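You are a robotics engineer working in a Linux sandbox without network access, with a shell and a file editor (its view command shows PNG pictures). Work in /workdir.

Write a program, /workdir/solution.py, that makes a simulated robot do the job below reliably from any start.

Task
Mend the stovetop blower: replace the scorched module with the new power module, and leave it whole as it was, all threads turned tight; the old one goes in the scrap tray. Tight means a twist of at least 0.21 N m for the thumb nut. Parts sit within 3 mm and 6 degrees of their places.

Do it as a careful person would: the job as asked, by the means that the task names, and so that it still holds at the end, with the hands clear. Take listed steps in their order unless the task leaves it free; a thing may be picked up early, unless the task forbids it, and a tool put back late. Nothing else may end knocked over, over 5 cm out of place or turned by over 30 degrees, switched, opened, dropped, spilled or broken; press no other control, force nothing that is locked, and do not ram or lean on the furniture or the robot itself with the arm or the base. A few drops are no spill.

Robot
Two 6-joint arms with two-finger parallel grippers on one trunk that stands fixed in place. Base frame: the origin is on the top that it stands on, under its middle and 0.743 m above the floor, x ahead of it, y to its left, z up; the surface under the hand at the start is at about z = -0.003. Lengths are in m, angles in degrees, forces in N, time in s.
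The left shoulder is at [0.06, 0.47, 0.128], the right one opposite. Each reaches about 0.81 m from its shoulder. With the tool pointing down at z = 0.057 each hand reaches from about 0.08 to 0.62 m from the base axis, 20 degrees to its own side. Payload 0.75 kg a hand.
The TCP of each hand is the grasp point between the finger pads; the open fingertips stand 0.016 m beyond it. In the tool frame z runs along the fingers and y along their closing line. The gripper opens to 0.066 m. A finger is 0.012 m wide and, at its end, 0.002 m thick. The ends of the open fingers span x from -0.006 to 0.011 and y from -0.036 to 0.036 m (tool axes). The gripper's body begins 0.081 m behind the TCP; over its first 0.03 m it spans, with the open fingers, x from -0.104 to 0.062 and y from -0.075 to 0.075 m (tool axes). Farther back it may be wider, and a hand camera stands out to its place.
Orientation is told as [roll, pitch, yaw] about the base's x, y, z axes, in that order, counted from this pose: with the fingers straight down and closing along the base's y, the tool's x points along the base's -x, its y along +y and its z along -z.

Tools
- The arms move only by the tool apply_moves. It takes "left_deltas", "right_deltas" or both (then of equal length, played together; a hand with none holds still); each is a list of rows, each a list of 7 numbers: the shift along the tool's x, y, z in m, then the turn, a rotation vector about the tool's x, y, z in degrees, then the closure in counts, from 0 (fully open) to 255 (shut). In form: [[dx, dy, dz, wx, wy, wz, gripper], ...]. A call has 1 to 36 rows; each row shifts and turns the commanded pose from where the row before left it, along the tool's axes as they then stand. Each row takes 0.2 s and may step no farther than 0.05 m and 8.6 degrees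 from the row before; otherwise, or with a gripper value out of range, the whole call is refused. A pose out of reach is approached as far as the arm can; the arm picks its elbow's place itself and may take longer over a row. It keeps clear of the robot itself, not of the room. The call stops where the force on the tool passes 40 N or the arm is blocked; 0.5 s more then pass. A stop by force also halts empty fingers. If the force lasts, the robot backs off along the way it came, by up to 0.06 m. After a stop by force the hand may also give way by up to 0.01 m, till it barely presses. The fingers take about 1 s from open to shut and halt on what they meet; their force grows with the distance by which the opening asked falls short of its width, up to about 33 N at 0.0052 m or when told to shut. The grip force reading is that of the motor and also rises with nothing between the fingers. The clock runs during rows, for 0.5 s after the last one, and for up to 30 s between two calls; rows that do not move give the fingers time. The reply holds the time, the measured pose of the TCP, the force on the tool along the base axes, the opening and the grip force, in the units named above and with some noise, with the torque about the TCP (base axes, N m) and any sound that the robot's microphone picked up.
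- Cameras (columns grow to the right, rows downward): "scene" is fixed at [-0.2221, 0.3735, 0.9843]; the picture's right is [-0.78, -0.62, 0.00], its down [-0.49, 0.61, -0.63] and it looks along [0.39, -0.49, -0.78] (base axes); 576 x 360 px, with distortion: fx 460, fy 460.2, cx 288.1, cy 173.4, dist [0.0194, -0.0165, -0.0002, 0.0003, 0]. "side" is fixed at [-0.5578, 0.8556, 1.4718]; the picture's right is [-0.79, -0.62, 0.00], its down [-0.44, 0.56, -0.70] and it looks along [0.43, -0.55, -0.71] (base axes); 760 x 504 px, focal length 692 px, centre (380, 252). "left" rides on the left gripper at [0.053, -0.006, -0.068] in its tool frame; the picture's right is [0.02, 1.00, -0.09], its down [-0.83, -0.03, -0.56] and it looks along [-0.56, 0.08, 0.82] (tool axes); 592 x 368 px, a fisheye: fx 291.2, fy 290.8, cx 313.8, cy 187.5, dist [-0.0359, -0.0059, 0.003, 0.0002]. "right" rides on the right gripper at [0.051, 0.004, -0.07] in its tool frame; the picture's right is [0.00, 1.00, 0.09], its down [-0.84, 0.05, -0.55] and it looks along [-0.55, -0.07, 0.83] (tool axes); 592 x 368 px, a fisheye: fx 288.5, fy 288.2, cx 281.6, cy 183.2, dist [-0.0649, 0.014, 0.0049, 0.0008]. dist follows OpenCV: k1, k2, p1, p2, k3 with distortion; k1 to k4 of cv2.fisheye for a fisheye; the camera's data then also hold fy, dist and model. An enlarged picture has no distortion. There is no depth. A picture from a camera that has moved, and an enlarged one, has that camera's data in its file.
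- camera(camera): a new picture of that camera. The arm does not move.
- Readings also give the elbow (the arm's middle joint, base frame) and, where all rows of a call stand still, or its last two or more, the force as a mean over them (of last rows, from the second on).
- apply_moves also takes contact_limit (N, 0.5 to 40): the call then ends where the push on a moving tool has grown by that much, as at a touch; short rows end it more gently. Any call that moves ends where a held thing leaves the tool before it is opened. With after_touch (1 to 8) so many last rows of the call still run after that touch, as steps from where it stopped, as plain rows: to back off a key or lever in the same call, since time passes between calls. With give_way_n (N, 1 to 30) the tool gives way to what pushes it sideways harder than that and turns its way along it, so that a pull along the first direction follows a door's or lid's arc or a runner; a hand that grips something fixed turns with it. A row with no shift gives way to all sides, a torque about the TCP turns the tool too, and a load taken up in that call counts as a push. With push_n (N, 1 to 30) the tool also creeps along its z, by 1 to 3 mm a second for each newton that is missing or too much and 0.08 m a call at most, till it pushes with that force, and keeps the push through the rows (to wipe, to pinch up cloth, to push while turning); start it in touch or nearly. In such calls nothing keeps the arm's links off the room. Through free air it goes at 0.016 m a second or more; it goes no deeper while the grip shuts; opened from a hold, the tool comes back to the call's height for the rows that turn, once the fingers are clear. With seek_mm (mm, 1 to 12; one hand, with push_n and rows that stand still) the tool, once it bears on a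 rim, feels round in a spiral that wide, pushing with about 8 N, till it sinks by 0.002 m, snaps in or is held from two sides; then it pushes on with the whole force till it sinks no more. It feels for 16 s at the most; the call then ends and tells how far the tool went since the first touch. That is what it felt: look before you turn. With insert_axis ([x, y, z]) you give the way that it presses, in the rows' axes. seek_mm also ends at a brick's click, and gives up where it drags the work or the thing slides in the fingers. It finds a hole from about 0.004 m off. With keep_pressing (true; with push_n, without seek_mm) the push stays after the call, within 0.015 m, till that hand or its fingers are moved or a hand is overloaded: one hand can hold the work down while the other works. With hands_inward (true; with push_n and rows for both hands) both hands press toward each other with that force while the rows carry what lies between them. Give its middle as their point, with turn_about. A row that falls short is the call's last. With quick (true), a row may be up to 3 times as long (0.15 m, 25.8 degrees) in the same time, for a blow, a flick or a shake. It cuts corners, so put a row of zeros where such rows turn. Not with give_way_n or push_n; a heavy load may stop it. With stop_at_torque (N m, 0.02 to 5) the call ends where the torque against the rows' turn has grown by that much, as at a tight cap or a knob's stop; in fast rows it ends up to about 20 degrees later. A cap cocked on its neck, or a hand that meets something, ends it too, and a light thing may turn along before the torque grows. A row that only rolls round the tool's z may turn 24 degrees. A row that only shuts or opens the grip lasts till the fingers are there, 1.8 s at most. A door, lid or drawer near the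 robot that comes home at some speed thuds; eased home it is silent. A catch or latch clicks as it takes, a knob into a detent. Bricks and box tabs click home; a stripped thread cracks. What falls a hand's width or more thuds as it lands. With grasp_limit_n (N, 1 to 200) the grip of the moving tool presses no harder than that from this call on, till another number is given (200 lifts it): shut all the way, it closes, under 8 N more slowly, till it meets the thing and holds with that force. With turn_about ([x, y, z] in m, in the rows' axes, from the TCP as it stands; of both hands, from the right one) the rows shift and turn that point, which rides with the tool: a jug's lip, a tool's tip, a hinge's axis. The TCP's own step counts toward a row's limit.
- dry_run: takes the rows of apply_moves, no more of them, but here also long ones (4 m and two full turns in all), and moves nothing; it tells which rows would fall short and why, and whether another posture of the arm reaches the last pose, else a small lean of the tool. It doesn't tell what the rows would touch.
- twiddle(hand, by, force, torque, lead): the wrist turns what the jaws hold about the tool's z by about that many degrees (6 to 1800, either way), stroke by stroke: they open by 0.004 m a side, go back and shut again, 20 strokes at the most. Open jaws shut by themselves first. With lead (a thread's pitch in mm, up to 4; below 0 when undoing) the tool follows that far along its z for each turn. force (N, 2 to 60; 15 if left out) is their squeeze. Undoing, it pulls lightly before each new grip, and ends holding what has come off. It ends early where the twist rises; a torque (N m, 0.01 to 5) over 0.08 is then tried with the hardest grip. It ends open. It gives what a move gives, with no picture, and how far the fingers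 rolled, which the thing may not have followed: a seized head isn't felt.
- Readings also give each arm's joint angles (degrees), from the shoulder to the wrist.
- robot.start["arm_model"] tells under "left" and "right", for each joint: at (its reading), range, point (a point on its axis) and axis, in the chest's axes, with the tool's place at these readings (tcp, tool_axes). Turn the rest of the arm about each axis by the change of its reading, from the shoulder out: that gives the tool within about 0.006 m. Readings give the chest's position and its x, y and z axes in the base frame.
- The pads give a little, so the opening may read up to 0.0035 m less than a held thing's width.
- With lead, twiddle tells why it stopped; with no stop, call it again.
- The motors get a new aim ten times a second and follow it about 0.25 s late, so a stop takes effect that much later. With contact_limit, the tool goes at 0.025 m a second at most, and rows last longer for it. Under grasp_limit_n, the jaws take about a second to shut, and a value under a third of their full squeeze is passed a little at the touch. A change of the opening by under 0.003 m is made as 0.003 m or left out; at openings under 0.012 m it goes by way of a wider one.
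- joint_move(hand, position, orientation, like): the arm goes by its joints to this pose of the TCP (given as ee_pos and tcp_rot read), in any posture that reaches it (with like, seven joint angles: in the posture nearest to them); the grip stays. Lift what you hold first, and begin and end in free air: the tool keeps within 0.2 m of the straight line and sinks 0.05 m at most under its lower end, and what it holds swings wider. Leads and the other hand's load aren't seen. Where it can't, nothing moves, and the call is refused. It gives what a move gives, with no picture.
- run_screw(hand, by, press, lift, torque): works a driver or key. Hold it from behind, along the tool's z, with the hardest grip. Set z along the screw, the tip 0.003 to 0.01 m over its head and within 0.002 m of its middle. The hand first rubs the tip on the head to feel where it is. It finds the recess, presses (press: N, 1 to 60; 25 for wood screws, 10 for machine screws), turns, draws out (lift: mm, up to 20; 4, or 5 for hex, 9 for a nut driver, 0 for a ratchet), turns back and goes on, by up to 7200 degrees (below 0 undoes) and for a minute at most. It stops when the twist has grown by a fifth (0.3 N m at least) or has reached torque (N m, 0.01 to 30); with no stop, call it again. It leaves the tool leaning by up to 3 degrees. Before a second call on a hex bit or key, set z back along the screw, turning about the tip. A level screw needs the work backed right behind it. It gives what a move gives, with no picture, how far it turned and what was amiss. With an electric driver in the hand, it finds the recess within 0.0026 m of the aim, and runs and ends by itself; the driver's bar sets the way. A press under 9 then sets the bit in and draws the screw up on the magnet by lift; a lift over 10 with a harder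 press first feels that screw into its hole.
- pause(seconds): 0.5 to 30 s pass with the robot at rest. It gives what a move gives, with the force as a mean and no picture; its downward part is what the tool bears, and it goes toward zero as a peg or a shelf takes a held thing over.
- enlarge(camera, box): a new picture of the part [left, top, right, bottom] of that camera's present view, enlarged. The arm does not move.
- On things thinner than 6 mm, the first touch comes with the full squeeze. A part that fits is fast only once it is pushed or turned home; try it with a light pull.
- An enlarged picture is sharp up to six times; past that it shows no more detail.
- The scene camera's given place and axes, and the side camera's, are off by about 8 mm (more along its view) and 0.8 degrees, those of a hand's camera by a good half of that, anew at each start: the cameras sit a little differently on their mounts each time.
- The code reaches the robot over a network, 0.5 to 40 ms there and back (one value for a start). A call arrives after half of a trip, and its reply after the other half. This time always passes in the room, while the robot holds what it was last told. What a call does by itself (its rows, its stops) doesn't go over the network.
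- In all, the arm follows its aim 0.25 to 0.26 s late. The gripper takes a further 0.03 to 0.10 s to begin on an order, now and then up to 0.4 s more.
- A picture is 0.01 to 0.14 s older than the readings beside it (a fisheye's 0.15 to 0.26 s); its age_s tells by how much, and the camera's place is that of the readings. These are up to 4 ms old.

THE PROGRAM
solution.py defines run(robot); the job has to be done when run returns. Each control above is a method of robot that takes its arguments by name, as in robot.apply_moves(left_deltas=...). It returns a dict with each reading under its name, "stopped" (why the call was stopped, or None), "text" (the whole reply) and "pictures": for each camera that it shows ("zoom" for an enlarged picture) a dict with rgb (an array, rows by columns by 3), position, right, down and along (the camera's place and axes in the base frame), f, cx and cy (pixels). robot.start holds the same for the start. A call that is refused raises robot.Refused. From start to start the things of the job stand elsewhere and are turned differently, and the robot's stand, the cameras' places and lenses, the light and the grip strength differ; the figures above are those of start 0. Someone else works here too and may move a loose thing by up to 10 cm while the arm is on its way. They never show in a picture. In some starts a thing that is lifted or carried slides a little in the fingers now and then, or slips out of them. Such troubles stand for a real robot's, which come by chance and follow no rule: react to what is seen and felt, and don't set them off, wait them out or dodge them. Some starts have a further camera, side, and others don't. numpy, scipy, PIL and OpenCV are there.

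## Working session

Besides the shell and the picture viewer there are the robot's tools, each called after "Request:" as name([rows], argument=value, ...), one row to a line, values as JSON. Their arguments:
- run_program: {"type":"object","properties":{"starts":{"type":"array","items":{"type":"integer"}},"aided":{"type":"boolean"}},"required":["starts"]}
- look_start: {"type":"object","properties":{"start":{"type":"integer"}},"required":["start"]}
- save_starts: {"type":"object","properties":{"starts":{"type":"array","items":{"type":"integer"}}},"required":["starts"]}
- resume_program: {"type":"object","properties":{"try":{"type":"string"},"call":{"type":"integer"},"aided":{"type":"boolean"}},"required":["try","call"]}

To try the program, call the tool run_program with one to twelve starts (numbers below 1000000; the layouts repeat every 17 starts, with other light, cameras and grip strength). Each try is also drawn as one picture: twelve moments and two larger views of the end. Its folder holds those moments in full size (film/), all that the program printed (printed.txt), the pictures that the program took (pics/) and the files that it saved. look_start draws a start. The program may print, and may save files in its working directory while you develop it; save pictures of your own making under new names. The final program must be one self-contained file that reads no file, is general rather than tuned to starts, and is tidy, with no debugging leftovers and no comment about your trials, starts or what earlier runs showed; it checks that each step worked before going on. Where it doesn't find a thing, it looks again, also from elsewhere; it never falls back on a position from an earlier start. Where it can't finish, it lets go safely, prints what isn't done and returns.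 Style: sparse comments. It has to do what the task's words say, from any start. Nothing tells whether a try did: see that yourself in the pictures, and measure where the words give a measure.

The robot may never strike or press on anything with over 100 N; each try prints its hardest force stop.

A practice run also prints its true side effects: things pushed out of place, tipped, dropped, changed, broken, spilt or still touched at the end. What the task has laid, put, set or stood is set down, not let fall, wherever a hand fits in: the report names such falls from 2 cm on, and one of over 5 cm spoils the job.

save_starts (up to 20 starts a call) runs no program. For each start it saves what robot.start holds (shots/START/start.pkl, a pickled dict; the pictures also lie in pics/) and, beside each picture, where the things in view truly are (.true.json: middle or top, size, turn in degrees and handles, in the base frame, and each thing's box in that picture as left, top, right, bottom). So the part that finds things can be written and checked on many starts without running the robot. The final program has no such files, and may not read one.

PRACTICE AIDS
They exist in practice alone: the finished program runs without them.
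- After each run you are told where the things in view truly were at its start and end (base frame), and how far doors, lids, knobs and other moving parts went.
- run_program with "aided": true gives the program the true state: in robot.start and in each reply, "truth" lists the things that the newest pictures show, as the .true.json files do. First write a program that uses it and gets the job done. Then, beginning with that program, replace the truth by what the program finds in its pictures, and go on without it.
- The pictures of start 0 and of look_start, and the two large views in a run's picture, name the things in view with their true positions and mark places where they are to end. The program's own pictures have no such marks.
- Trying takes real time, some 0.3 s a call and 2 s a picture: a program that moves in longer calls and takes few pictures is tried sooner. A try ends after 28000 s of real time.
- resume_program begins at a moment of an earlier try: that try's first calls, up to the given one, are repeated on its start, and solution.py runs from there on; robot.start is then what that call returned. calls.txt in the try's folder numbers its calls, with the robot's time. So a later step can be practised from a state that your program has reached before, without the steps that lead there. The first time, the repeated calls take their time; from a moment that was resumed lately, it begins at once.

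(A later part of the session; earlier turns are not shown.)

```bash
cd /workdir; cat dev/parts/4_arm.py dev/parts/5_bench.py dev/parts/6_survey.py
```

```text
# ---------------------------------------------------------------- arms

DOWN = turn(y=180)
OPEN = 0.066
SHOULDER_STIFFNESS = 220
SIGHT = np.array([-0.25, 0, 0.97])
UPPER_ARM, FOREARM, WRIST = np.array([0.05955, 0, 0.3]), 0.3, 0.1997
JOINT_LOW = np.array([-170, -95, 26, -120, 22, -170])
JOINT_HIGH = np.array([170, 66, 168, 120, 122, 170])
# base shift and tilt, joint offsets, camera shift and turn
ERROR_SPREAD = np.r_[[0.012] * 3, 0.3, 0.3, 2.5, 1, 1, 3, 2, 3, [0.006] * 3, [0.5] * 3]


def within_limits(path, slack=0):
    return all(((q > JOINT_LOW - slack) & (q < JOINT_HIGH + slack)).all() for q in path)


class Kinematics:
    """One arm's geometry in degrees, with the errors that the pictures reveal."""

    def __init__(self, side):
        self.side, self.sign = side, 1 if side == "left" else -1
        self.shoulder = np.array([0.06, 0.47 * self.sign, 0.1281])
        self.errors = np.zeros(len(ERROR_SPREAD))
        self.doubt = 8 * MM

    def elbow(self, q):
        return pose(self.shoulder) @ turn(z=q[0]) @ turn(y=q[1]) @ pose(UPPER_ARM) @ turn(y=q[2])

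    def forward(self, q):
        return self.elbow(q) @ shift(z=FOREARM) @ turn(z=q[3]) @ turn(y=q[4]) @ turn(z=q[5]) @ shift(z=WRIST)

    def backward(self, T):
        wrist = T[:3, 3] - T[:3, 2] * WRIST - self.shoulder
        upper, crook = length(UPPER_ARM), np.arctan2(UPPER_ARM[0], UPPER_ARM[2])
        bend = np.arccos(np.clip((wrist @ wrist - upper ** 2 - FOREARM ** 2) / (2 * upper * FOREARM), -1, 1))
        lift = np.arctan2(length(wrist[:2]), wrist[2]) - np.arctan2(FOREARM * np.sin(bend), upper + FOREARM * np.cos(bend))
        rest = (turn(z=heading(wrist)) @ turn(y=(lift + bend) / DEG)).T @ T
        return np.array([heading(wrist), (lift - crook) / DEG, (bend + crook) / DEG, heading(rest[:2, 2]),
                         np.arccos(np.clip(rest[2, 2], -1, 1)) / DEG, heading([-rest[2, 0], rest[2, 1]])])

    def footing(self, errors):
        return pose(self.shoulder + errors[:3]) @ turn(*errors[3:5]) @ pose(-self.shoulder)

    def tool(self, q, errors=None):
        errors = self.errors if errors is None else errors
        return self.footing(errors) @ self.forward(q + errors[5:11])

    def joints(self, T):
        return self.backward(inverse(self.footing(self.errors)) @ T) - self.errors[5:11]

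    def span(self, T):
        return length(T[:2, 3] - self.shoulder[:2])

    def reaches(self, *poses):
        return within_limits(map(self.joints, poses))


class Arm(Kinematics):
    """Drives one arm joint by joint, allowing for how far each joint trails its command."""

    def __init__(self, robot, side):
        super().__init__(side)
        self.robot, self.closure, self.squeeze = robot, 0, 200
        self.white, self.load = None, 0
        self.lag = np.array([[-0.1, -0.4, -0.4, -0.15, -0.3, -0.1], [0.1, 0.6, -0.05, 0.1, 0.3, 0.15]])
        self.read(robot.start)
        self.command, self.aim = self.forward(self.q), self.q
        self.lens = robot.start["pictures"][side]
        self.mount = inverse(self.command) @ camera_pose(self.lens)

    def read(self, reply):
        rotation = Rotation.from_euler("xyz", reply[self.side + "_tcp_rot"], degrees=True).as_matrix()
        self.q = self.backward(pose(reply[self.side + "_ee_pos"], rotation) @ DOWN)
        self.gap = reply[self.side + "_finger_gap"]
        self.twist = reply[self.side + "_moment"][2]

    def here(self):
        return self.tool(self.q)

    def jump(self, q):
        """A move by the joints, which also sets the commanded pose outright."""
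        T = self.forward(q)
        position = T[:3, 3].round(4)
        angles = Rotation.from_matrix((T @ DOWN)[:3, :3]).as_euler("xyz", degrees=True).round(1)
        like = np.insert(q * [-self.sign, 1, 1, -self.sign, 1, -self.sign], 2, 0)
        self.read(self.robot.joint_move(hand=self.side, position=position.tolist(), orientation=angles.tolist(),
                                        like=like.tolist()))
        self.command = pose(position, Rotation.from_euler("xyz", angles, degrees=True).as_matrix()) @ DOWN
        self.aim = self.backward(self.command)

    def row(self):
        step = offset(np.eye(4), inverse(self.command) @ self.forward(self.aim))
        step = np.r_[step[:3].round(4), step[3:].round(1)]
        self.command = self.command @ nudge(np.eye(4), step)
        return [*step.tolist(), self.closure]

    def lags(self, q):
        """How far each joint trails a rising and a falling command; weight adds to it."""
        upper, fore, hand = np.sin(np.cumsum(q[[1, 2, 4]] + [11, -11, 0]) * DEG) * [0.306, FOREARM, WRIST]
        elbow = fore + 0.35 * hand + self.load * (fore + hand)
        return self.lag + np.outer([1.4, 3], [0, elbow + (1.6 + self.load) * upper, elbow, 0, 0, 0])

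    def rows(self, path, start=None):
        last, rows = self.q if start is None else start, []
        for q in path:
            moving = abs(q - last) > 0.1
            self.aim = np.where(moving, q - np.where(q > last, *self.lags(q)), self.aim)
            last = np.where(moving, q, last)
            rows.append(self.row())
        return rows

    def rest(self, count=2):
        return [[0] * 6 + [self.closure]] * count

    def jaw_rows(self, gap, count=1):
        self.closure = int(np.clip(round(255 * (1 - gap / OPEN)), 0, 255))
        return self.rest(count)

    def play(self, rows, **limits):
        for first in range(0, len(rows), 36):
            batch = rows[first:first + 36]
            quick = any(length(row[:3]) > 0.049 or length(row[3:6]) > 8.5 for row in batch)
            reply = self.robot.apply_moves(**{self.side + "_deltas": batch}, grasp_limit_n=self.squeeze, quick=quick,
                                           **limits)
            self.read(reply)
            if reply["stopped"] or "out of reach" in reply["text"]:
                self.jump(self.q)
                reason = reply["stopped"] or "a pose was out of reach"
                raise Bump(reason) if "force" in reason or "blocked" in reason else Trouble(reason)

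    def jaws(self, gap, squeeze=None):
        self.squeeze = squeeze or self.squeeze
        self.play(self.jaw_rows(gap, 3))

    def follow(self, path, free=True):
        """Goes through these joint angles; in free air it learns the joints' lag from where they end."""
        drift = path[-1] - [self.q, *path][max(0, len(path) - 5)]
        self.play(self.rows(path) + self.rest())
        note("  moved", (self.q - path[-1]) * 10, (self.here() - self.tool(path[-1]))[:3, 3] * 1e3, drift, (self.q - self.aim) * 10)
        if free:
            news = np.clip(self.q - self.aim - self.lags(self.q), -0.6, 0.6) * [drift > 0.3, drift < -0.3]
            self.lag += 0.7 * news - 0.4 * news.clip(-0.2, 0.2)

    def line(self, start, goal, pace):
        step = offset(start, goal)
        count = int(max(2, np.ceil(length(step[:3]) / pace), np.ceil(length(step[3:]) / 5)))
        return [self.joints(nudge(start, step * k / count)) for k in range(count + 1)]

    def move(self, goal, pace=0.012, free=True):
        self.follow(self.line(self.here(), goal, pace)[1:], free)

    def dipped(self, carried, goal):
        """Joint angles that bring a frame in the hand to goal by the shoulder and the wrist alone."""
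        def miss(angles):
            return offset(self.tool(angles) @ carried, goal)[[0, 1, 2, 5]]

        q, used = self.q.copy(), [1, 3, 4, 5]
        for _ in range(4):
            slopes = np.array([miss(q) - miss(q + step) for step in 0.01 * np.eye(6)[used]]).T * 100
            q[used] += np.linalg.solve(slopes, miss(q))
        return q

    def trim(self, carried, goal, tolerance):
        """Small steps stick, so each wrist joint that is off draws back and runs up again."""
        for allowed in tolerance + np.array([0, 0, 0, 0.1, 0.2, 0.3, 0.5, 0.7, 1]) * MM:
            q = self.dipped(carried, goal)
            miss = abs(q - self.q) * DEG * [0, 0, 0, 0.22, 0.22, 0.05]
            if length(miss) < allowed:
                break
            wrong = miss > 0.55 * allowed
            self.follow([np.where(wrong, q - back, self.q) for back in (0.8, 0.8, 0.8, 0.4, 0, 0)])

    def nod(self, depth):
        return np.array([0, depth / self.span(self.here()) / DEG, 0, 0, 0, 0])

    def align(self, carried, goal, height, tolerance, pace=0.008):
        """Brings a frame in the hand down to that height over goal, the last stretch by the shoulder alone."""
        self.move(self.tool(self.joints(goal @ inverse(carried)) - self.nod(height + 0.011)), pace)
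        for above in (height + 5 * MM, height, height):
            if above > 0:
                self.trim(carried, goal, tolerance)
            depth = (self.here() @ carried - goal)[2, 3] - above
            if depth > 1.2 * MM:
                self.dip(depth)

    def dip(self, depth, free=True):
        self.follow([self.q + self.nod(depth * k / 3) for k in (1, 2, 3)], free)

    def touch_down(self, depth):
        """Goes down by about that depth, till something bears the load, then takes the pressure off."""
        floor, step = self.here()[2, 3] - depth, 5
        grain = MM * min(1, self.span(self.here()) / 0.4)
        for _ in range(10):
            start = self.here()[2, 3]
            self.dip(step * grain, free=False)
            gone, left = start - self.here()[2, 3], self.here()[2, 3] - floor
            note("touch", gone * 1e3, left * 1e3)
            if left < -3 * MM or gone < 2 * grain and (left < 1.5 * MM or step > 5):
                break
            step = 9 if gone < 2 * grain else 5
        self.relax()

    def relax(self):
        self.aim = self.q - self.lags(self.q).mean(0)
        self.play([self.row()] + self.rest(1))

    def glance(self):
        picture = self.robot.camera(camera=self.side)["pictures"][self.side]
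        if self.white is None:
            colours = np.asarray(picture["rgb"], "f4")[30:150].reshape(-1, 3) + 1
            bright = colours[colours.mean(1) >= np.median(colours.mean(1))]
            self.white = np.median(bright / bright.mean(1, keepdims=True), axis=0)
        return View(self, picture)

    def zoom(self, centre, radius):
        local = apply(inverse(self.here() @ nudge(self.mount, self.errors[11:])), centre)
        half = np.clip(np.arctan2(max(radius, 0.06), length(local)) * self.lens["f"], 40, 150)
        size = np.array(self.lens["rgb"].shape[1::-1])
        middle = np.clip(pixels(self.lens, local), half, size - [half, half + 60])
        box = np.r_[middle - half, middle + half].astype(int).tolist()
        return View(self, self.robot.enlarge(camera=self.side, box=box)["pictures"]["zoom"])

    def viewpoint(self, target, height, spin=0, outward=0, sideways=0):
        """A tool pose at about that height from which target is seen clear of the fingers, or None."""
        for more in range(0, 60, 6):
            T = turn(z=heading(target - self.shoulder)) @ turn(sideways, -outward - more) @ turn(z=spin) @ DOWN
            sight = T[:3, :3] @ SIGHT
            T[:3, 3] = target + sight * (height + 0.065 - target[2]) / sight[2] - T[:3, :3] @ self.mount[:3, 3]
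            if sight[2] < -0.5 and self.reaches(T):
                return T
        return None


# ---------------------------------------------------------------- the bench and the ways across it

AMPLE, REACH = 0.015, 0.53
JOINT_PACE = np.array([4, 3, 4, 6, 6, 12])
JOINT_LEVER = np.array([0.5, 0.5, 0.45, 0.25, 0.25, 0.12]) * DEG


class Thing:
    """A part, with its pose kept in the frame of the foot or the hand that carries it."""

    def __init__(self, name, kind, scale, colour=None, x=0):
        self.name, self.kind, self.colour = name, kind, colour
        self.shape = model(kind, scale)
        self.seat = seat(kind, scale, x) if kind in SEAT else None
        self.carrier = self.local = self.berth = None
        self.twist, self.lost = 0, False

    def here(self):
        return self.carrier.here() @ self.local if self.carrier else self.local

    def place(self, T, carrier=None):
        self.carrier, self.local = carrier, inverse(carrier.here()) @ T if carrier else T

    def body(self):
        return self.shape.at(self.here())


class Bench:
    """All that is known of the work place."""

    def __init__(self, robot):
        self.arms = [Worker(robot, side, self) for side in ("left", "right")]
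        self.arms[0].partner, self.arms[1].partner = self.arms[::-1]
        self.things, self.fixtures = [], []
        self.main = self.foot = self.tray = None
        self.table, self.scale, self.outlook = -0.005, 1.0, 0

    def arm_for(self, T):
        """The main arm if T is within its reach, else the nearer one."""
        return min(self.arms, key=lambda arm: 0 if arm is self.main and arm.span(T) < REACH else arm.span(T))

    def lookout(self, T):
        arm = self.arm_for(T)
        return arm.partner if arm.blinkered() else arm

    def add(self, *details, carrier=None, **more):
        thing = Thing(*details, self.scale, **more)
        if carrier:
            thing.carrier, thing.local = carrier, thing.seat
        self.things.append(thing)
        return thing

    def named(self, name):
        return next(thing for thing in self.things if thing.name == name)

    def carried_by(self, carrier):
        return [thing for thing in self.things if thing.carrier is carrier]

    def bodies(self, skip=()):
        return self.fixtures + [thing.body() for thing in self.things if thing not in skip and thing.local is not None]


class Worker(Arm):
    """An arm that keeps clear of what stands on the bench."""

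    def __init__(self, robot, side, bench):
        super().__init__(robot, side)
        self.bench, self.partner, self.away = bench, None, False
        self.home = shift(0.25, 0.4 * self.sign, 0.36) @ DOWN

    def blinkered(self):
        """Whether a big part in the hand takes up much of the camera's view."""
        return any(thing.shape.radius > 0.04 for thing in self.bench.carried_by(self))

    def limbs(self, q):
        return [PALM.at(self.tool(q)), SLEEVE.at(self.footing(self.errors) @ self.elbow(q + self.errors[5:11]))]

    def obstacles(self, skip=()):
        waiting = self.partner.limbs(self.partner.joints(self.partner.home))
        return self.bench.bodies([*skip, *self.bench.carried_by(self)]) + waiting

    def room(self, T, gap, obstacles, limit=AMPLE, slack=0):
        """The hand's clearance at a working pose and above it; the fingers may come closer than the rest."""
        if not within_limits([self.joints(T)], slack):
            return -1
        limit = fingers(gap).at(raised(T, 4 * MM)).clearance(obstacles, limit - 4 * MM) + 4 * MM
        for limb in self.limbs(self.joints(T)):
            limit = limb.clearance(obstacles, min(limit, limb.low[2] - self.bench.table))
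        hand = Shape.union([fingers(gap), PALM])
        for height in np.arange(0.03, 0.2, 0.03) if T[2, 3] < 0.06 else ():
            limit = hand.at(raised(T, height)).clearance(obstacles, limit) if limit > 0 else limit
        return limit

    def via(self, T, height=0, inward=0):
        """T lifted to that height, set more upright, and drawn toward home till the arm reaches it."""
        def drawn(step):
            return nudge(T, np.r_[step, 0, 0, heading(radial + step) - heading(radial)])

        rise, radial = max(0, height - T[2, 3]), T[:3, 3] - self.shoulder
        T = nudge(T, np.r_[0, 0, rise, np.cross(T[:3, 2], [0, 0, -1]) / DEG * min(1, rise / 0.25)])
        home = unit((self.home[:3, 3] - T[:3, 3]) * [1, 1, 0])
        return next(filter(self.reaches, (drawn(home * (inward + 0.01 * k)) for k in range(20))), T)

    def route(self, goal):
        """A clear way to goal in three legs of joint angles: up, across and down."""
        def clearance(q):
            shapes = [moving.at(self.tool(q)), *self.limbs(q)]
            return min(shape.clearance(obstacles, min(0.05, shape.low[2] - self.bench.table)) for shape in shapes)

        def clear(a, b, margin):
            span, gone = length((b - a) * JOINT_LEVER), 0
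            while gone < span:
                q = a + (b - a) * gone / span
                free = clearance(q)
                if free < min(margin, *(np.minimum(slack, 0.6 * slack) + 0.08 * length((q - ends) * JOINT_LEVER))):
                    return False
                gone += max(0.7 * free, 0.006)
            return True

        moving = Shape.union([fingers(self.gap)] + [thing.shape.at(thing.local) for thing in self.bench.carried_by(self)])
        obstacles = self.obstacles()
        choices = np.array([(12, 12, 12), (2, 12, 2), (2, 2, 2), (-3, 12, -3), (-3, 2, -3)]) * MM + 2 * self.doubt
        start, ends = self.tool(self.q.clip(JOINT_LOW - 1, JOINT_HIGH + 1)), np.array([self.q, self.joints(goal)])
        slack = np.array([clearance(q) - MM for q in ends])
        if not self.reaches(goal) or slack[1] < 0:
            raise NoWay("the hand doesn't fit where it has to go")
        for margins, inward, height in itertools.product(choices, (0, 0.06, 0.15), (0, 0.14, 0.2, 0.25, 0.3, 0.34, 0.39)):
            up, over = self.via(start, height, inward), self.via(goal, height, inward)
            legs = [self.line(start, up, 0.06), [self.joints(up), self.joints(over)], self.line(over, goal, 0.06)]
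            smooth = all(abs(np.diff(legs[k], axis=0)).max() < 40 and within_limits(legs[k], 3.8) for k in (0, 2))
            if smooth and all(clear(a, b, margins[k]) for k in (1, 0, 2) for a, b in zip(legs[k], legs[k][1:])):
                return legs
        raise NoWay("there is no clear way for the arm")

    def spread(self, gap):
        """Sets the jaws, after rising clear if there is no room for that."""
        if gap > self.gap + 2 * MM and fingers(gap).at(self.here()).clearance(self.obstacles(), AMPLE) < 8 * MM:
            self.travel(self.via(self.tool(self.q.clip(JOINT_LOW + 2, JOINT_HIGH - 2)), 0.3))
        self.jaws(gap)

    def go_home(self):
        if self.away:
            self.travel(self.home)
            self.away = False

    def travel(self, goal):
        self.partner.go_home()
        self.away, path = True, [self.q]
        for leg in self.route(goal):
            rows = (abs(np.diff(leg, axis=0)) / JOINT_PACE).max() * (len(leg) - 1)
            if rows > 0.03:
                shares = (1 - np.cos(np.linspace(0, np.pi, int(rows) + 4)[1:])) / 2
                path += list(np.transpose([np.interp(shares, np.linspace(0, 1, len(leg)), j) for j in np.transpose(leg)]))
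        self.follow(path)

    def overlook(self, target, height, spin=0, outward=0, sideways=0):
        """Takes the camera to where it sees target; tells whether there is such a place."""
        obstacles, margin = self.obstacles(), 0.015 + 3 * self.doubt
        for higher in (0, 0.03, 0.06, 0.1, 0.15, 0.2):
            T = self.viewpoint(target, height + higher, spin, outward, sideways)
            if T is not None and self.room(T, OPEN, obstacles, 2 * margin) > margin:
                with contextlib.suppress(NoWay):
                    self.travel(T)
                    if self.gap < OPEN / 2 and not self.bench.carried_by(self):
                        self.jaws(OPEN)
                    return True
        return False
# ---------------------------------------------------------------- finding things

def blower_head(scale):
    nuts = [model("nut", scale).at(seat("nut", scale, x)) for x in (-STUD_X, STUD_X)]
    return Shape.union([model("bracket", scale).at(seat("bracket", scale)), *nuts])


def spot_nuts(view):
    found = view.match(model("nut", 1), [shift(*view.camera()[:2, 3], 0.14)], 0.2, colour="brass", keep=8)
    return [(score, T[:3, 3] + [0, 0, 0.015]) for score, T in found if score > 0.08]


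def spot_blower(view):
    """Seeks two brass nuts a stud spacing apart, with the propeller beside them."""
    head, eye, results = blower_head(1), view.camera()[:3, 3], []
    blades = apply(seat("bracket", 1), [solid.mean(0) * MM for solid in propeller(0)])
    for (_, a), (_, b) in itertools.permutations(spot_nuts(view), 2):
        if 0.08 < length(a - b) < 0.125:
            middle = eye + ((a + b) / 2 - eye) * 2 * STUD_X * MM / length(a - b)
            guess = pose(middle) @ turn(z=heading(a - b)) @ shift(z=-0.159)
            for score, T in view.match(head, [guess], 0.006, keep=1):
                colours = sample(view.image, pixels(view.lens, apply(inverse(view.camera()) @ T, blades))[None])
                results.append((score * tint("brass", colours).mean(), pose([*(a + b)[:2] / 2, -0.005], T[:3, :3])))
    return best_of(results)


def spot_leaflet(views, table, covers):
    """The leaflet's stand as a wedge over the printed, tinted patch ahead."""
    total = count = 0
    for view in views:
        image, grid = view.plan(shift(0.25, 0, table), 360, 0.002)
        level = np.log(cv2.medianBlur(image, 3) + 15)
        busy = (cv2.morphologyEx(level.mean(-1), cv2.MORPH_GRADIENT, np.ones((5, 5))) * 2 - 0.3).clip(0, 1)
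        warm = level[..., 0] - level[..., 1:].mean(-1)
        paper, grid = cv2.blur(busy + (warm * 10).clip(-1, 1) * (abs(warm) < 0.3), (5, 5))[::5, ::5], grid[::5, ::5]
        shown = view.shows(grid.reshape(-1, 3), covers).reshape(paper.shape)
        shown &= (abs(grid[..., 0] - 0.37) < 0.18) & (abs(grid[..., 1]) < 0.56)
        total, count = total + paper * shown, count + shown
    paper = total / np.maximum(count, 1)
    paper = ((paper - np.percentile(paper[count > 0], 30) - 0.25).clip(-0.25, 0.3) * (count > 0)).astype("f4")
    y, x = np.mgrid[-35:36, -35:36]
    results = []
    for yaw in range(-45, 46, 3):
        depth, width, _ = apply(turn(z=-yaw), np.stack([x, y, 0 * x], -1)).transpose(2, 0, 1)
        inside = np.clip(depth + 0.5, 0, 1) * np.clip(21 + 0.15 * depth - abs(width), 0, 1)
        stencil = ((inside - 0.3) * (abs(depth - 4) < 10) * (abs(width) < 28)).astype("f4")
        _, top, _, (column, row) = cv2.minMaxLoc(cv2.filter2D(paper, -1, stencil, borderType=cv2.BORDER_CONSTANT))
        results.append((top, pose(grid[row, column]) @ turn(z=yaw)))
    wedge = np.vstack([block((-20, 230), (-250, 250), (0, 10)), block((160, 230), (-250, 250), [290])])
    return Shape.build([wedge], spacing=10).at(best_of(results)[1])


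def calibrate(arm, views, T, scale, known=False):
    """Fits the arm's errors to views of the whole blower; gives the blower's pose and scale."""
    nut, head = model("nut", scale), blower_head(scale)
    seats = [seat("nut", scale, x) for x in (-STUD_X, STUD_X)]
    stack = [model(kind, scale).at(seat(kind, scale)) for kind in ("foot", "module", "copper", "sink", "bracket")]
    body, crown = Shape.union(stack), [0, 0, 15 * scale * MM]
    spread = np.r_[ERROR_SPREAD, np.array([0.03, 0.03, 0.006, 10, 0.05]) * (0.001 if known else 1), MM, MM]

    def blower(values):
        return nudge(T, [*values[17:20], 0, 0, values[20]]) @ np.diag([1 + values[21]] * 3 + [1])

    def placed(values, k=None):
        return blower(values) if k is None else blower(values) @ raised(seats[k], values[22 + k])

    def seen(view, k=None):
        return lambda values: inverse(view.camera(values)) @ placed(values, k)

    def misses(values):
        return np.array([pixels(view.lens, apply(relative(values), point)) - place
                         for view, relative, point, place in marks])

    marks = []
    for view in views:
        guesses = [raised(T @ turn(z=yaw), z) for yaw in (-7, 0, 7) for z in np.linspace(-0.04, 0.04, 7)]
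        for _, rough in view.match(head, guesses, 0.055, keep=1):
            covers = [stack[-1].at(rough)]
            for k in (0, 1):
                score, N = best_of([refine(view, nut, N, [0.003, 0.003, 0.008, 1, 1, 0.01], covers)
                                    for _, N in view.match(nut, [rough @ seats[k]], 0.01, covers, keep=1)])
                if score > 0.45:
                    marks.append((view, seen(view, k), crown, pixels(view.lens, apply(inverse(view.camera()) @ N, crown))))
    if len(marks) < len(views):
        raise Trouble("the blower isn't seen clearly")
    values = np.zeros(len(spread))
    for softness in (200, 20, 5, 2, 2):
        trust = 1 / np.hypot(1, length(misses(values)) / softness)[:, None]
        values = spread * least_squares(lambda u: np.r_[(misses(u * spread) * trust).ravel(), u], values / spread).x
    note("marks", length(misses(values)).round(1))
    arm.errors, arm.doubt = values[:17], 2 * MM
    nuts = [nut.at(placed(values, k)) for k in (0, 1)]
    sightings = [(view, view.edges(body, placed(values), nuts), seen(view)) for view in views]
    sightings += [(view, view.edges(nut, placed(values, k), [body.at(placed(values))]), seen(view, k))
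                  for view in views for k in (0, 1)]
    values = adjust(sightings, spread, (6, 5, 4, 3, 3, 3), values)
    note("calibrated", np.median(length(misses(values))).round(2), (values / spread).round(1))
    arm.errors = values[:17]
    return nudge(T, [*values[17:20], 0, 0, values[20]]), scale * (1 + values[21])
```

```bash
cd /workdir; cat dev/parts/7_look.py; cat dev/parts/9_nuts.py
```

```text
# ---------------------------------------------------------------- keeping track of things

SYMMETRY = {"nut": 20, "module": 90, "copper": 180, "sink": 180, "tray": 180, "bracket": 360, "foot": 360}
SURE = {"nut": 0.5, "module": 0.52, "copper": 0.54, "sink": 0.54, "tray": 0.35, "bracket": 0.42, "foot": 0.4}

# other ways in which a part may lie (degrees about its x), each with the point to grip (mm),
# the hand's turns, and the angle at which to let it go so that it settles further on
Tumble = namedtuple("Tumble", "angle pivot spins release")
TUMBLES = {"nut": [Tumble(41, (0, 0, 8), (90, 270), 0), Tumble(90, (0, 0, 9), (90, 270), 25),
                   Tumble(180, (0, 0, 7.5), (90, 270), 102)],
           "bracket": [Tumble(-90, (0, -46, 24.5), (90, 270), -43), Tumble(85, (0, 0, 24.5), (90, 270), 5)],
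           "sink": [Tumble(90, (0, 12, 19), (0, 180), 50), Tumble(180, (0, 0, 10), (0, 180), 125)],
           "copper": [Tumble(90, (0, 14, 4), (0, 180), 55)],
           "module": [Tumble(90, (0, 0, 6), (90, 270), 45)]}


def assembly(bench, thing):
    """The shape of a thing with all that is mounted on it, and the shapes that may hide it."""
    parts = bench.carried_by(thing)
    return Shape.union([thing.shape] + [part.shape.at(part.local) for part in parts]), bench.bodies([thing, *parts])


def fit_module(view, thing, T, covers):
    """Fits a module on top of the blower, by its colour first, as the empty pocket has the same outline."""
    guesses = [raised(T, z * MM) @ turn(z=yaw) for z in (0, -2, 2) for yaw in range(-42, 48, 6)]
    found = view.match(thing.shape, guesses, 0.04, covers, thing.colour, keep=2)
    return best_of([(0, T)] + [refine(view, thing.shape, G, [0.002] * 3 + [2] * 3, covers) for _, G in found])


def locate(bench, view, thing, T, radius):
    """Fits a thing to the view within radius of T; gives the score and the pose."""
    def merit(fit):
        return fit[0] - 0.004 * length(offset(T, fit[1])[3:5])

    shape, covers = assembly(bench, thing)
    spread, steps = np.array([0.004, 0.004, 0.004, 3, 3, 3]), [[0] * 5 + [yaw] for yaw in (0, -5, 5, -10, 10)]
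    if thing.carrier:
        _, across, along = view.tool()[:3, :3].T
        shares = np.arange(-0.7 * radius, 0.71 * radius, 0.0021)
        steps = [np.r_[slide * along, 1.4 * tilt / MM * across] for slide in shares for tilt in shares]
    elif view.arm.blinkered():
        spread = np.array([0.003, 0.003, 0.00005, 0.01, 0.01, 3])
    elif thing.kind != "bracket" and not on_blower(bench, T):
        spread = np.array([0.005, 0.005, view.arm.doubt, 0.2, 0.2, 6])
    elif thing.kind == "module":
        return fit_module(view, thing, T, covers)
    near = refine(view, shape, T, spread, covers)
    if near[0] > SURE[thing.kind] + 0.16:
        return near
    found = view.match(shape, [nudge(T, step) for step in steps], radius, covers, keep=6, axes=T[:3, :3])
    fits = [refine(view, shape, G, 2 * spread, covers, (20, 14, 9, 6, 4, 3)[first:])
            for _, G in [near, *found] for first in (0, 2)]
    far = refine(view, shape, max(fits, key=merit)[1], spread, covers)
    return far if merit(far) > merit(near) + 0.01 else near


def look(arm, thing, radius=0.02, strictness=1):
    """Measures a thing, or the blower that it is mounted on; gives the view, or None if it isn't there."""
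    bench = arm.bench
    whole = bench.foot if thing.carrier is bench.foot else thing
    view = arm.zoom(thing.body().centre, whole.shape.radius + radius)
    T = whole.here()
    if whole is bench.foot:
        T = shift(*T[:2, 3], bench.table) @ turn(z=heading(T[:2, 0]))
    score, T = locate(bench, view, whole, T, radius)
    note("look", whole.name, score, offset(whole.here(), T) * [1e3, 1e3, 1e3, 1, 1, 1], show=(view, *assembly(bench, whole), T))
    if score < strictness * SURE[whole.kind]:
        return None
    whole.place(T, whole.carrier)
    return view


def misfit(bench, view, thing):
    """Measures how a mounted part sits; gives its offset from the seat in the blower's axes."""
    covers, foot, T = bench.bodies([thing]), bench.foot.here(), thing.here()
    if thing.kind == "nut":
        foot = raised(foot, bench.table - foot[2, 3])
        for _ in range(2):
            score, T = refine(view, thing.shape, T, [0.004, 0.004, 0.006, 0.3, 0.3, 0.01], covers, (20, 14, 9, 6, 4, 3, 3))
    elif thing.kind == "module":
        score, T = fit_module(view, thing, T, covers)
    else:
        score, T = best_of([refine(view, thing.shape, raised(T, z * MM), [0.002] * 3 + [2] * 3, covers) for z in (-2, 0, 2)])
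    note("misfit", thing.name, score, offset(thing.seat, inverse(foot) @ T) * [1e3, 1e3, 1e3, 1, 1, 1], show=(view, thing.shape, covers, T))
    if score < SURE[thing.kind] * 0.8:
        thing.lost = True
        raise Trouble(f"the {thing.name} isn't seen in its seat")
    return offset(thing.seat, inverse(foot) @ T)


def lying(bench, thing, angle=0):
    """The pose in which a thing rests on the table; as a rule the bracket leans back on a blade."""
    T = turn(x=angle or (-43 if thing.kind == "bracket" else 0))
    return raised(T, bench.table - apply(T, thing.shape.corners)[:, 2].min())


def tumble_of(thing, T):
    return next((tumble for tumble in TUMBLES.get(thing.kind, ()) if (T @ turn(x=-tumble.angle))[2, 2] > 0.92), None)


def candidates(bench, views, thing, angle):
    """Poses at which the thing may lie under these views, the likeliest first."""
    shape, found = assembly(bench, thing)[0], []
    covers = [other.body() for other in bench.things if thing not in (other, other.carrier) and other.local is not None
              and (other is not bench.tray or shape.radius > 0.04)]
    tiles, radius = ((-0.12, 0, 0.12), 0.065) if shape.high[2] > 0.05 else ((0,), 0.2)
    rest, yaws = lying(bench, thing, angle), range(0, 360 if angle % 180 else SYMMETRY[thing.kind], 10)
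    for view, x, y in itertools.product(views, tiles, tiles):
        eye, sight = view.camera()[:3, 3], view.tool()[:3, :3] @ SIGHT
        centre = (eye + sight * (bench.table - eye[2]) / sight[2])[:2] + [x, y]
        found += view.match(shape, [shift(*centre) @ turn(z=yaw) @ rest for yaw in yaws], radius, covers, thing.colour, 30)
    twins = [other.here() for other in bench.things if other.kind == thing.kind and other is not thing]
    poses = []
    for _, T in sorted(found, key=lambda result: -result[0]):
        nearby = [sum(length((T - other)[:3, 3]) < 0.02 for other in others) for others in (twins, poses)]
        if -0.07 < T[0, 3] < 0.58 and abs(T[1, 3]) < 0.6 and nearby[0] == 0 and nearby[1] < 2:
            poses.append(T)
    return poses


def lookalikes(bench, thing, T):
    """Other ways of lying that can be taken for T from above."""
    if thing.kind == "nut":
        return [T @ shift(z=thing.shape.high[2]) @ turn(y=180)]
    if thing.kind == "bracket" and tumble_of(thing, T):
        axle = shift(z=SHAFT[2, 3] * bench.scale * MM)
        return [T @ axle @ turn(y=angle) @ inverse(axle) for angle in (90, 180, 270)]
    if thing.kind in ("bracket", "sink", "copper") and on_blower(bench, T):
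        studs = [shift(x * bench.scale * MM) for x in (-STUD_X, STUD_X)]
        return [bench.foot.here() @ thing.seat @ stud @ turn(z=swing) @ inverse(stud)
                for stud in studs for swing in (-60, -40, -20, 20, 40, 60)]
    if thing.kind == "sink":
        faces = [turn(z=heading(T[:2, 0]) + yaw) @ lying(bench, thing, angle)
                 for angle, yaw in ((0, 0), (90, 0), (90, 180), (180, 0))]
        return [shift(*(thing.shape.at(T).centre - thing.shape.at(face).centre)[:2]) @ face for face in faces]
    return []


def plausible(bench, view, thing, T):
    """Whether a fit can be the thing itself, rather than its likeness in something else."""
    body = thing.shape.at(T)
    if thing.kind in ("module", "copper") and T[2, 3] > bench.table + 0.025:
        return view.tinted(body, thing.colour)
    if thing.kind == "nut" and not on_blower(bench, T):
        return abs(body.low[2] - bench.table) < 7 * MM
    if thing.kind == "sink" and T[2, 2] < -0.5 and view.tinted(body, "warm"):
        return False
    covers = [*bench.fixtures, bench.foot.body()] if thing.kind in ("sink", "bracket") else []
    return not any(cover.hides(view.camera()[:3, 3], body.centre[None])[0] for cover in covers)


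def confirm(bench, thing, T):
    """Takes a close look at a place where the thing may be."""
    arm, body = bench.lookout(T), assembly(bench, thing)[0].at(T)
    if not arm.overlook(body.centre, np.clip(body.high[2] + 0.13, 0.2, 0.33), bench.outlook):
        return False
    view = arm.zoom(body.centre, body.radius + 0.04)
    score, T = locate(bench, view, thing, T, 0.04)
    score, T = best_of([(score, T)] + [locate(bench, view, thing, G, 0.01) for G in lookalikes(bench, thing, T)])
    note("confirm", thing.name, score, T[:3, 3] * 1e3, show=(view, *assembly(bench, thing), T))
    found = score >= SURE[thing.kind] and plausible(bench, view, thing, T)
    if found:
        thing.place(T)
    return found


def scan(bench):
    """Pictures of the whole table from both hands."""
    views = []
    for arm in bench.arms:
        for x, y, yaw, lean in ((0.13, 0.29, 0, 10), (0.08, 0.14, 0, 10), (0.22, 0.14, 0, 10), (0.3, 0.14, 180, 20),
                                (0.3, 0.33, 180, 20)):
            with contextlib.suppress(NoWay):
                arm.travel(arm.via(shift(x, y * arm.sign, 0.36) @ turn(z=yaw) @ turn(y=lean) @ DOWN))
                views.append(arm.glance())
        arm.go_home()
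    return views


def find_blower(bench, views):
    """Looks down on each likely nut till the whole blower shows."""
    nuts = sorted((nut for view in views for nut in spot_nuts(view)), key=lambda nut: -nut[0])
    for spin, (_, top) in zip((0, 60, -60, 120, -120, 0, 60, -60), nuts):
        arm = bench.arm_for(pose(top))
        score, T = spot_blower(arm.glance()) if arm.overlook(top, 0.36, spin) else (0, None)
        note("blower", score, top * 1e3)
        arm.go_home()
        if score > 0.22:
            return T
    raise Trouble("the blower can't be found")


def search(bench, thing, views=None):
    """Finds a thing in these views or round its last place, or else anywhere on the table."""
    def found(views, tries):
        angles = [0] + [tumble.angle for tumble in TUMBLES.get(thing.kind, ())]
        return any(confirm(bench, thing, T) for angle in angles for T in candidates(bench, views, thing, angle)[:tries])

    def perched():
        keep_track(bench, bench.named("heat sink"))
        return confirm(bench, thing, perches(bench, thing)[0])

    if not views:
        arm, spot = bench.lookout(thing.here()), thing.here()[:3, 3]
        views = [arm.glance() for spin in (0, 110, -110) if arm.overlook(spot, 0.36, bench.outlook + spin)]
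    if not (found(views, 3) or thing.kind == "copper" and perched() or found(scan(bench), 6)):
        raise Trouble(f"the {thing.name} can't be found")


def keep_track(bench, thing):
    if not confirm(bench, thing, thing.here()):
        search(bench, thing)


def tune(arm, known):
    """Calibrates an arm on views of the whole blower from all round."""
    bench, views = arm.bench, []
    T = bench.foot.here()
    crown = apply(T, [0, 0, 0.14])
    for spin, outward, sideways in ((0, 0, 0), (50, 25, 15), (100, 5, -15), (150, 20, 0), (60, 30, -20), (0, 35, 0),
                                    (-60, 10, -20), (-100, 25, 20), (-150, 10, 0), (-30, 5, 20)):
        if arm.overlook(crown, 0.285 + outward * MM, spin, outward, sideways):
            views.append(arm.zoom(crown, 0.1))
    arm.go_home()
    return calibrate(arm, views, T, bench.scale, known)
# ---------------------------------------------------------------- the thumb nuts

# the mean twist (N m) over so many steps that counts as tight; about 0.08 of it is the wrist's own friction
TIGHT = {1: 0.42, 3: 0.36, 5: 0.32}
WRIST_STIFFNESS, PRESS, ROLL_LIMIT = 0.225, 9, 173


class Spanner:
    """Open fingers astride a nut, which turn it in strokes that stay clear of the motor and the blades."""

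    def __init__(self, bench, nut):
        self.arm, self.nut, self.bench = bench.arm_for(nut.here()), nut, bench
        self.wide = opening(bench, nut)
        nut.local = raised(nut.seat, nut.local[2, 3] - nut.seat[2, 3])
        grip, view = approach(self.arm, nut, self.choose)
        self.pad = nut.local @ grip @ PAD
        self.rise = self.measure(view)
        self.arm.move(bench.foot.here() @ self.pad @ inverse(PAD) @ shift(z=-0.025))
        self.centre()

    def choose(self):
        """The grip in the middle of the longest free stroke."""
        arm, obstacles = self.arm, self.arm.obstacles([self.nut])
        tips = raised(self.bench.foot.here() @ self.nut.seat, 5.3 * MM) @ DOWN
        tools = [tips @ turn(z=roll - self.roll(tips)) @ inverse(PAD) for roll in np.arange(2.5, 360, 5)]
        room = np.array([arm.room(T, self.wide, obstacles, slack=4) for T in tools])
        for self.half, least in ((40, 7.5), (35, 7.5), (30, 7.5), (25, 7), (20, 4.5)):
            swept = np.array([np.roll(room, k) for k in range(-self.half // 5, self.half // 5 + 1)]).T
            merit, T = best_of([(rooms.min() + 0.02 * rooms.mean(), T) for rooms, T in zip(swept, tools)
                                if arm.reaches(T @ back(self.nut))])
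            if merit > least * MM:
                note("stroke room", self.half * 2, merit * 1e3, heading((inverse(self.bench.foot.here()) @ T)[:2, 0]), arm.joints(T))
                return inverse(self.nut.here()) @ T
        return None

    def roll(self, tips):
        return self.arm.joints(tips @ inverse(PAD))[5]

    def centre(self, height=0):
        roll = self.roll(self.bench.foot.here() @ self.pad)
        excess = max(0, abs(roll) + self.half - ROLL_LIMIT) / 2
        self.pad, self.half = self.pad @ turn(z=-np.sign(roll) * excess), self.half - excess
        if self.half < 17.5:
            raise Trouble("the blower has turned")
        self.axis, self.angle = raised(self.bench.foot.here() @ self.pad, height), 0
        self.arm.align(PAD, self.axis, 0, 0.7 * MM, 0.004)
        self.arm.relax()

    def measure(self, view=None):
        """How far the nut stands above its seat."""
        view = view or look(self.arm, self.nut)
        if not view:
            raise Trouble("the blower has moved")
        self.rise = misfit(self.bench, view, self.nut)[2]
        self.nut.local = raised(self.nut.seat, self.rise)
        return self.rise

    def astray(self):
        """How far the blower has turned since the hand was centred."""
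        return abs(offset(self.axis, self.bench.foot.here() @ self.pad)[5])

    def keep_centred(self):
        miss = offset(self.bench.foot.here() @ self.pad, self.arm.here() @ PAD)
        note("off centre", miss[:3] * 1e3, self.arm.gap * 1e3)
        if length(miss[:2]) > 2 * MM or abs(miss[2]) > 1.8 * MM or self.astray() > 4:
            self.centre()

    def station(self, angle):
        q = self.arm.dipped(PAD, self.axis @ turn(z=angle))
        return np.r_[self.arm.q[:3], q[3:]]

    def swing(self, angle, step=20):
        """Rows that turn the hand about the nut, clockwise from above, to this angle."""
        angles = np.linspace(self.angle, angle, int(np.ceil(abs(angle - self.angle) / step)) + 1)
        stations, self.angle = [self.station(a) for a in angles], angle
        return self.arm.rows(stations[1:], stations[0]) + self.arm.rest(1)

    def spin(self, angle):
        """Turns a free-running nut by about that angle with a light grip; gives how far it rose."""
        arm, before = self.arm, self.rise
        for left in range(max(1, int(abs(angle) / 2 / self.half)), 0, -5):
            self.keep_centred()
            rows, end = [], np.sign(angle) * self.half
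            for _ in range(min(left, 5)):
                rows += self.swing(-end) + arm.jaw_rows(0) + self.swing(end) + arm.jaw_rows(self.wide)
            arm.squeeze = GRIP["nut"].squeeze
            arm.play(rows)
            self.measure()
            if self.astray() > 6:
                break
        return self.rise - before

    def clamp(self, sense):
        """Takes the full grip for a stroke, and bears down so that the blower stays put."""
        self.keep_centred()
        self.arm.squeeze = 200
        self.arm.play(self.swing(-sense * self.half) + self.arm.jaw_rows(0, 3))
        self.arm.dip(PRESS * self.arm.span(self.axis) ** 2 / SHOULDER_STIFFNESS, free=False)

    def release(self):
        self.arm.relax()
        self.arm.jaws(self.wide)
        self.measure()

    def loosen(self):
        self.clamp(-1)
        self.arm.play(self.swing(-self.half, 6))
        self.release()

    def wring(self):
        """One firm stroke in steps that shorten as the twist grows; tells whether the nut is tight."""
        def tight():
            fingers_rolled = max(twists) > max(TIGHT[5], twists[-1] + 0.13)
            return fingers_rolled or any(sum(twists[-steps:]) >= steps * twist for steps, twist in TIGHT.items())

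        arm, nut, twists = self.arm, self.nut, [0]
        self.clamp(1)
        while self.angle < self.half and not tight():
            arm.play(self.swing(min(self.half, self.angle + np.interp(nut.twist, (0.15, 0.3), (15, 5))), 6))
            twists.append((WRIST_STIFFNESS * (arm.aim - arm.q)[5] + arm.twist) / 2)
            nut.twist = max(twists[-1], 0.9 * nut.twist)
            note("step", self.angle, (arm.aim - arm.q)[5], arm.twist * 10, arm.gap * 1e3, (arm.here() @ PAD - self.axis)[:3, 3] * 1e3)
        self.release()
        return tight()

    def comes_off(self):
        """Tries the nut with a light pull, and keeps hold of it if it rises while the blower stays."""
        arm, nut, foot = self.arm, self.nut, self.bench.foot
        self.centre(self.rise - 2.5 * MM)
        arm.jaws(0, GRIP["nut"].squeeze)
        nut.place(nut.here(), arm)
        seen = look(arm, foot) and look(arm, nut, 0.008)
        start, stud, hand = nut.here(), foot.here() @ nut.seat, arm.here()
        for _ in range(3):
            if (nut.here() - start)[2, 3] < 3.5 * MM:
                arm.dip(-5 * MM, free=False)
        seen = seen and look(arm, foot) and look(arm, nut, 0.008)
        pulled, dragged = (nut.here() - start)[2, 3], length((foot.here() @ nut.seat - stud)[:3, 3])
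        note("pull", bool(seen), pulled * 1e3, dragged * 1e3)
        if seen and pulled > max(2 * dragged, 2 * MM):
            return True
        nut.carrier, nut.local = foot, raised(nut.seat, self.rise)
        arm.dip((arm.here() - hand)[2, 3], free=False)
        arm.jaws(self.wide)
        self.measure()
        return False


def undo(bench, nut):
    """Unscrews a nut till it rises no more, and lifts it off."""
    spanner, rising = Spanner(bench, nut), False
    for _ in range(40):
        if rising:
            rising = spanner.spin(-450) > 0.4 * PITCH
        elif spanner.rise > 3.5 * MM and spanner.comes_off():
            return take_up(spanner.arm, nut)
        else:
            spanner.loosen()
            rising = spanner.astray() < 10
    raise Trouble(f"the {nut.name} doesn't come loose")


def run_down(bench, nut):
    """Spins a nut down to about a turn above its seat; tells whether it got there."""
    spanner, stalls = Spanner(bench, nut), 0
    for _ in range(30):
        if spanner.rise < 1.5 * MM or spanner.rise < 3 * MM and (stalls > 1 or spanner.astray() > 6) or stalls > 5:
            break
        stalls = stalls + 1 if spanner.spin(min(450, (spanner.rise - 1.1 * MM) / PITCH * 360)) > -0.15 * MM else 0
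        if stalls > 1 and spanner.rise > 3 * MM and spanner.wring():
            break
    let_go(spanner.arm, nut)
    return spanner.rise < 3 * MM


def snug(bench, nut):
    """Gives a nut half a turn at most; 2 if it was tight at once, 1 if it came tight, else 0."""
    spanner, verdict = Spanner(bench, nut), 0
    for stroke in range(round(105 / spanner.half)):
        if spanner.wring():
            verdict = 1 + (stroke == 0 and spanner.half + spanner.angle < 60)
            break
    let_go(spanner.arm, nut)
    note("snug", nut.name, verdict)
    return verdict


def tighten(bench, nuts):
    """Tightens the nuts by turns, so that the stack stays level, till each is found tight again on a fresh try."""
    verdicts = [0, 0]
    for nut in nuts * 10:
        verdicts.append(snug(bench, nut))
        if all(verdicts[-4:]) and verdicts[-2:] == [2, 2]:
            return
    raise Trouble("the nuts don't come tight")
```

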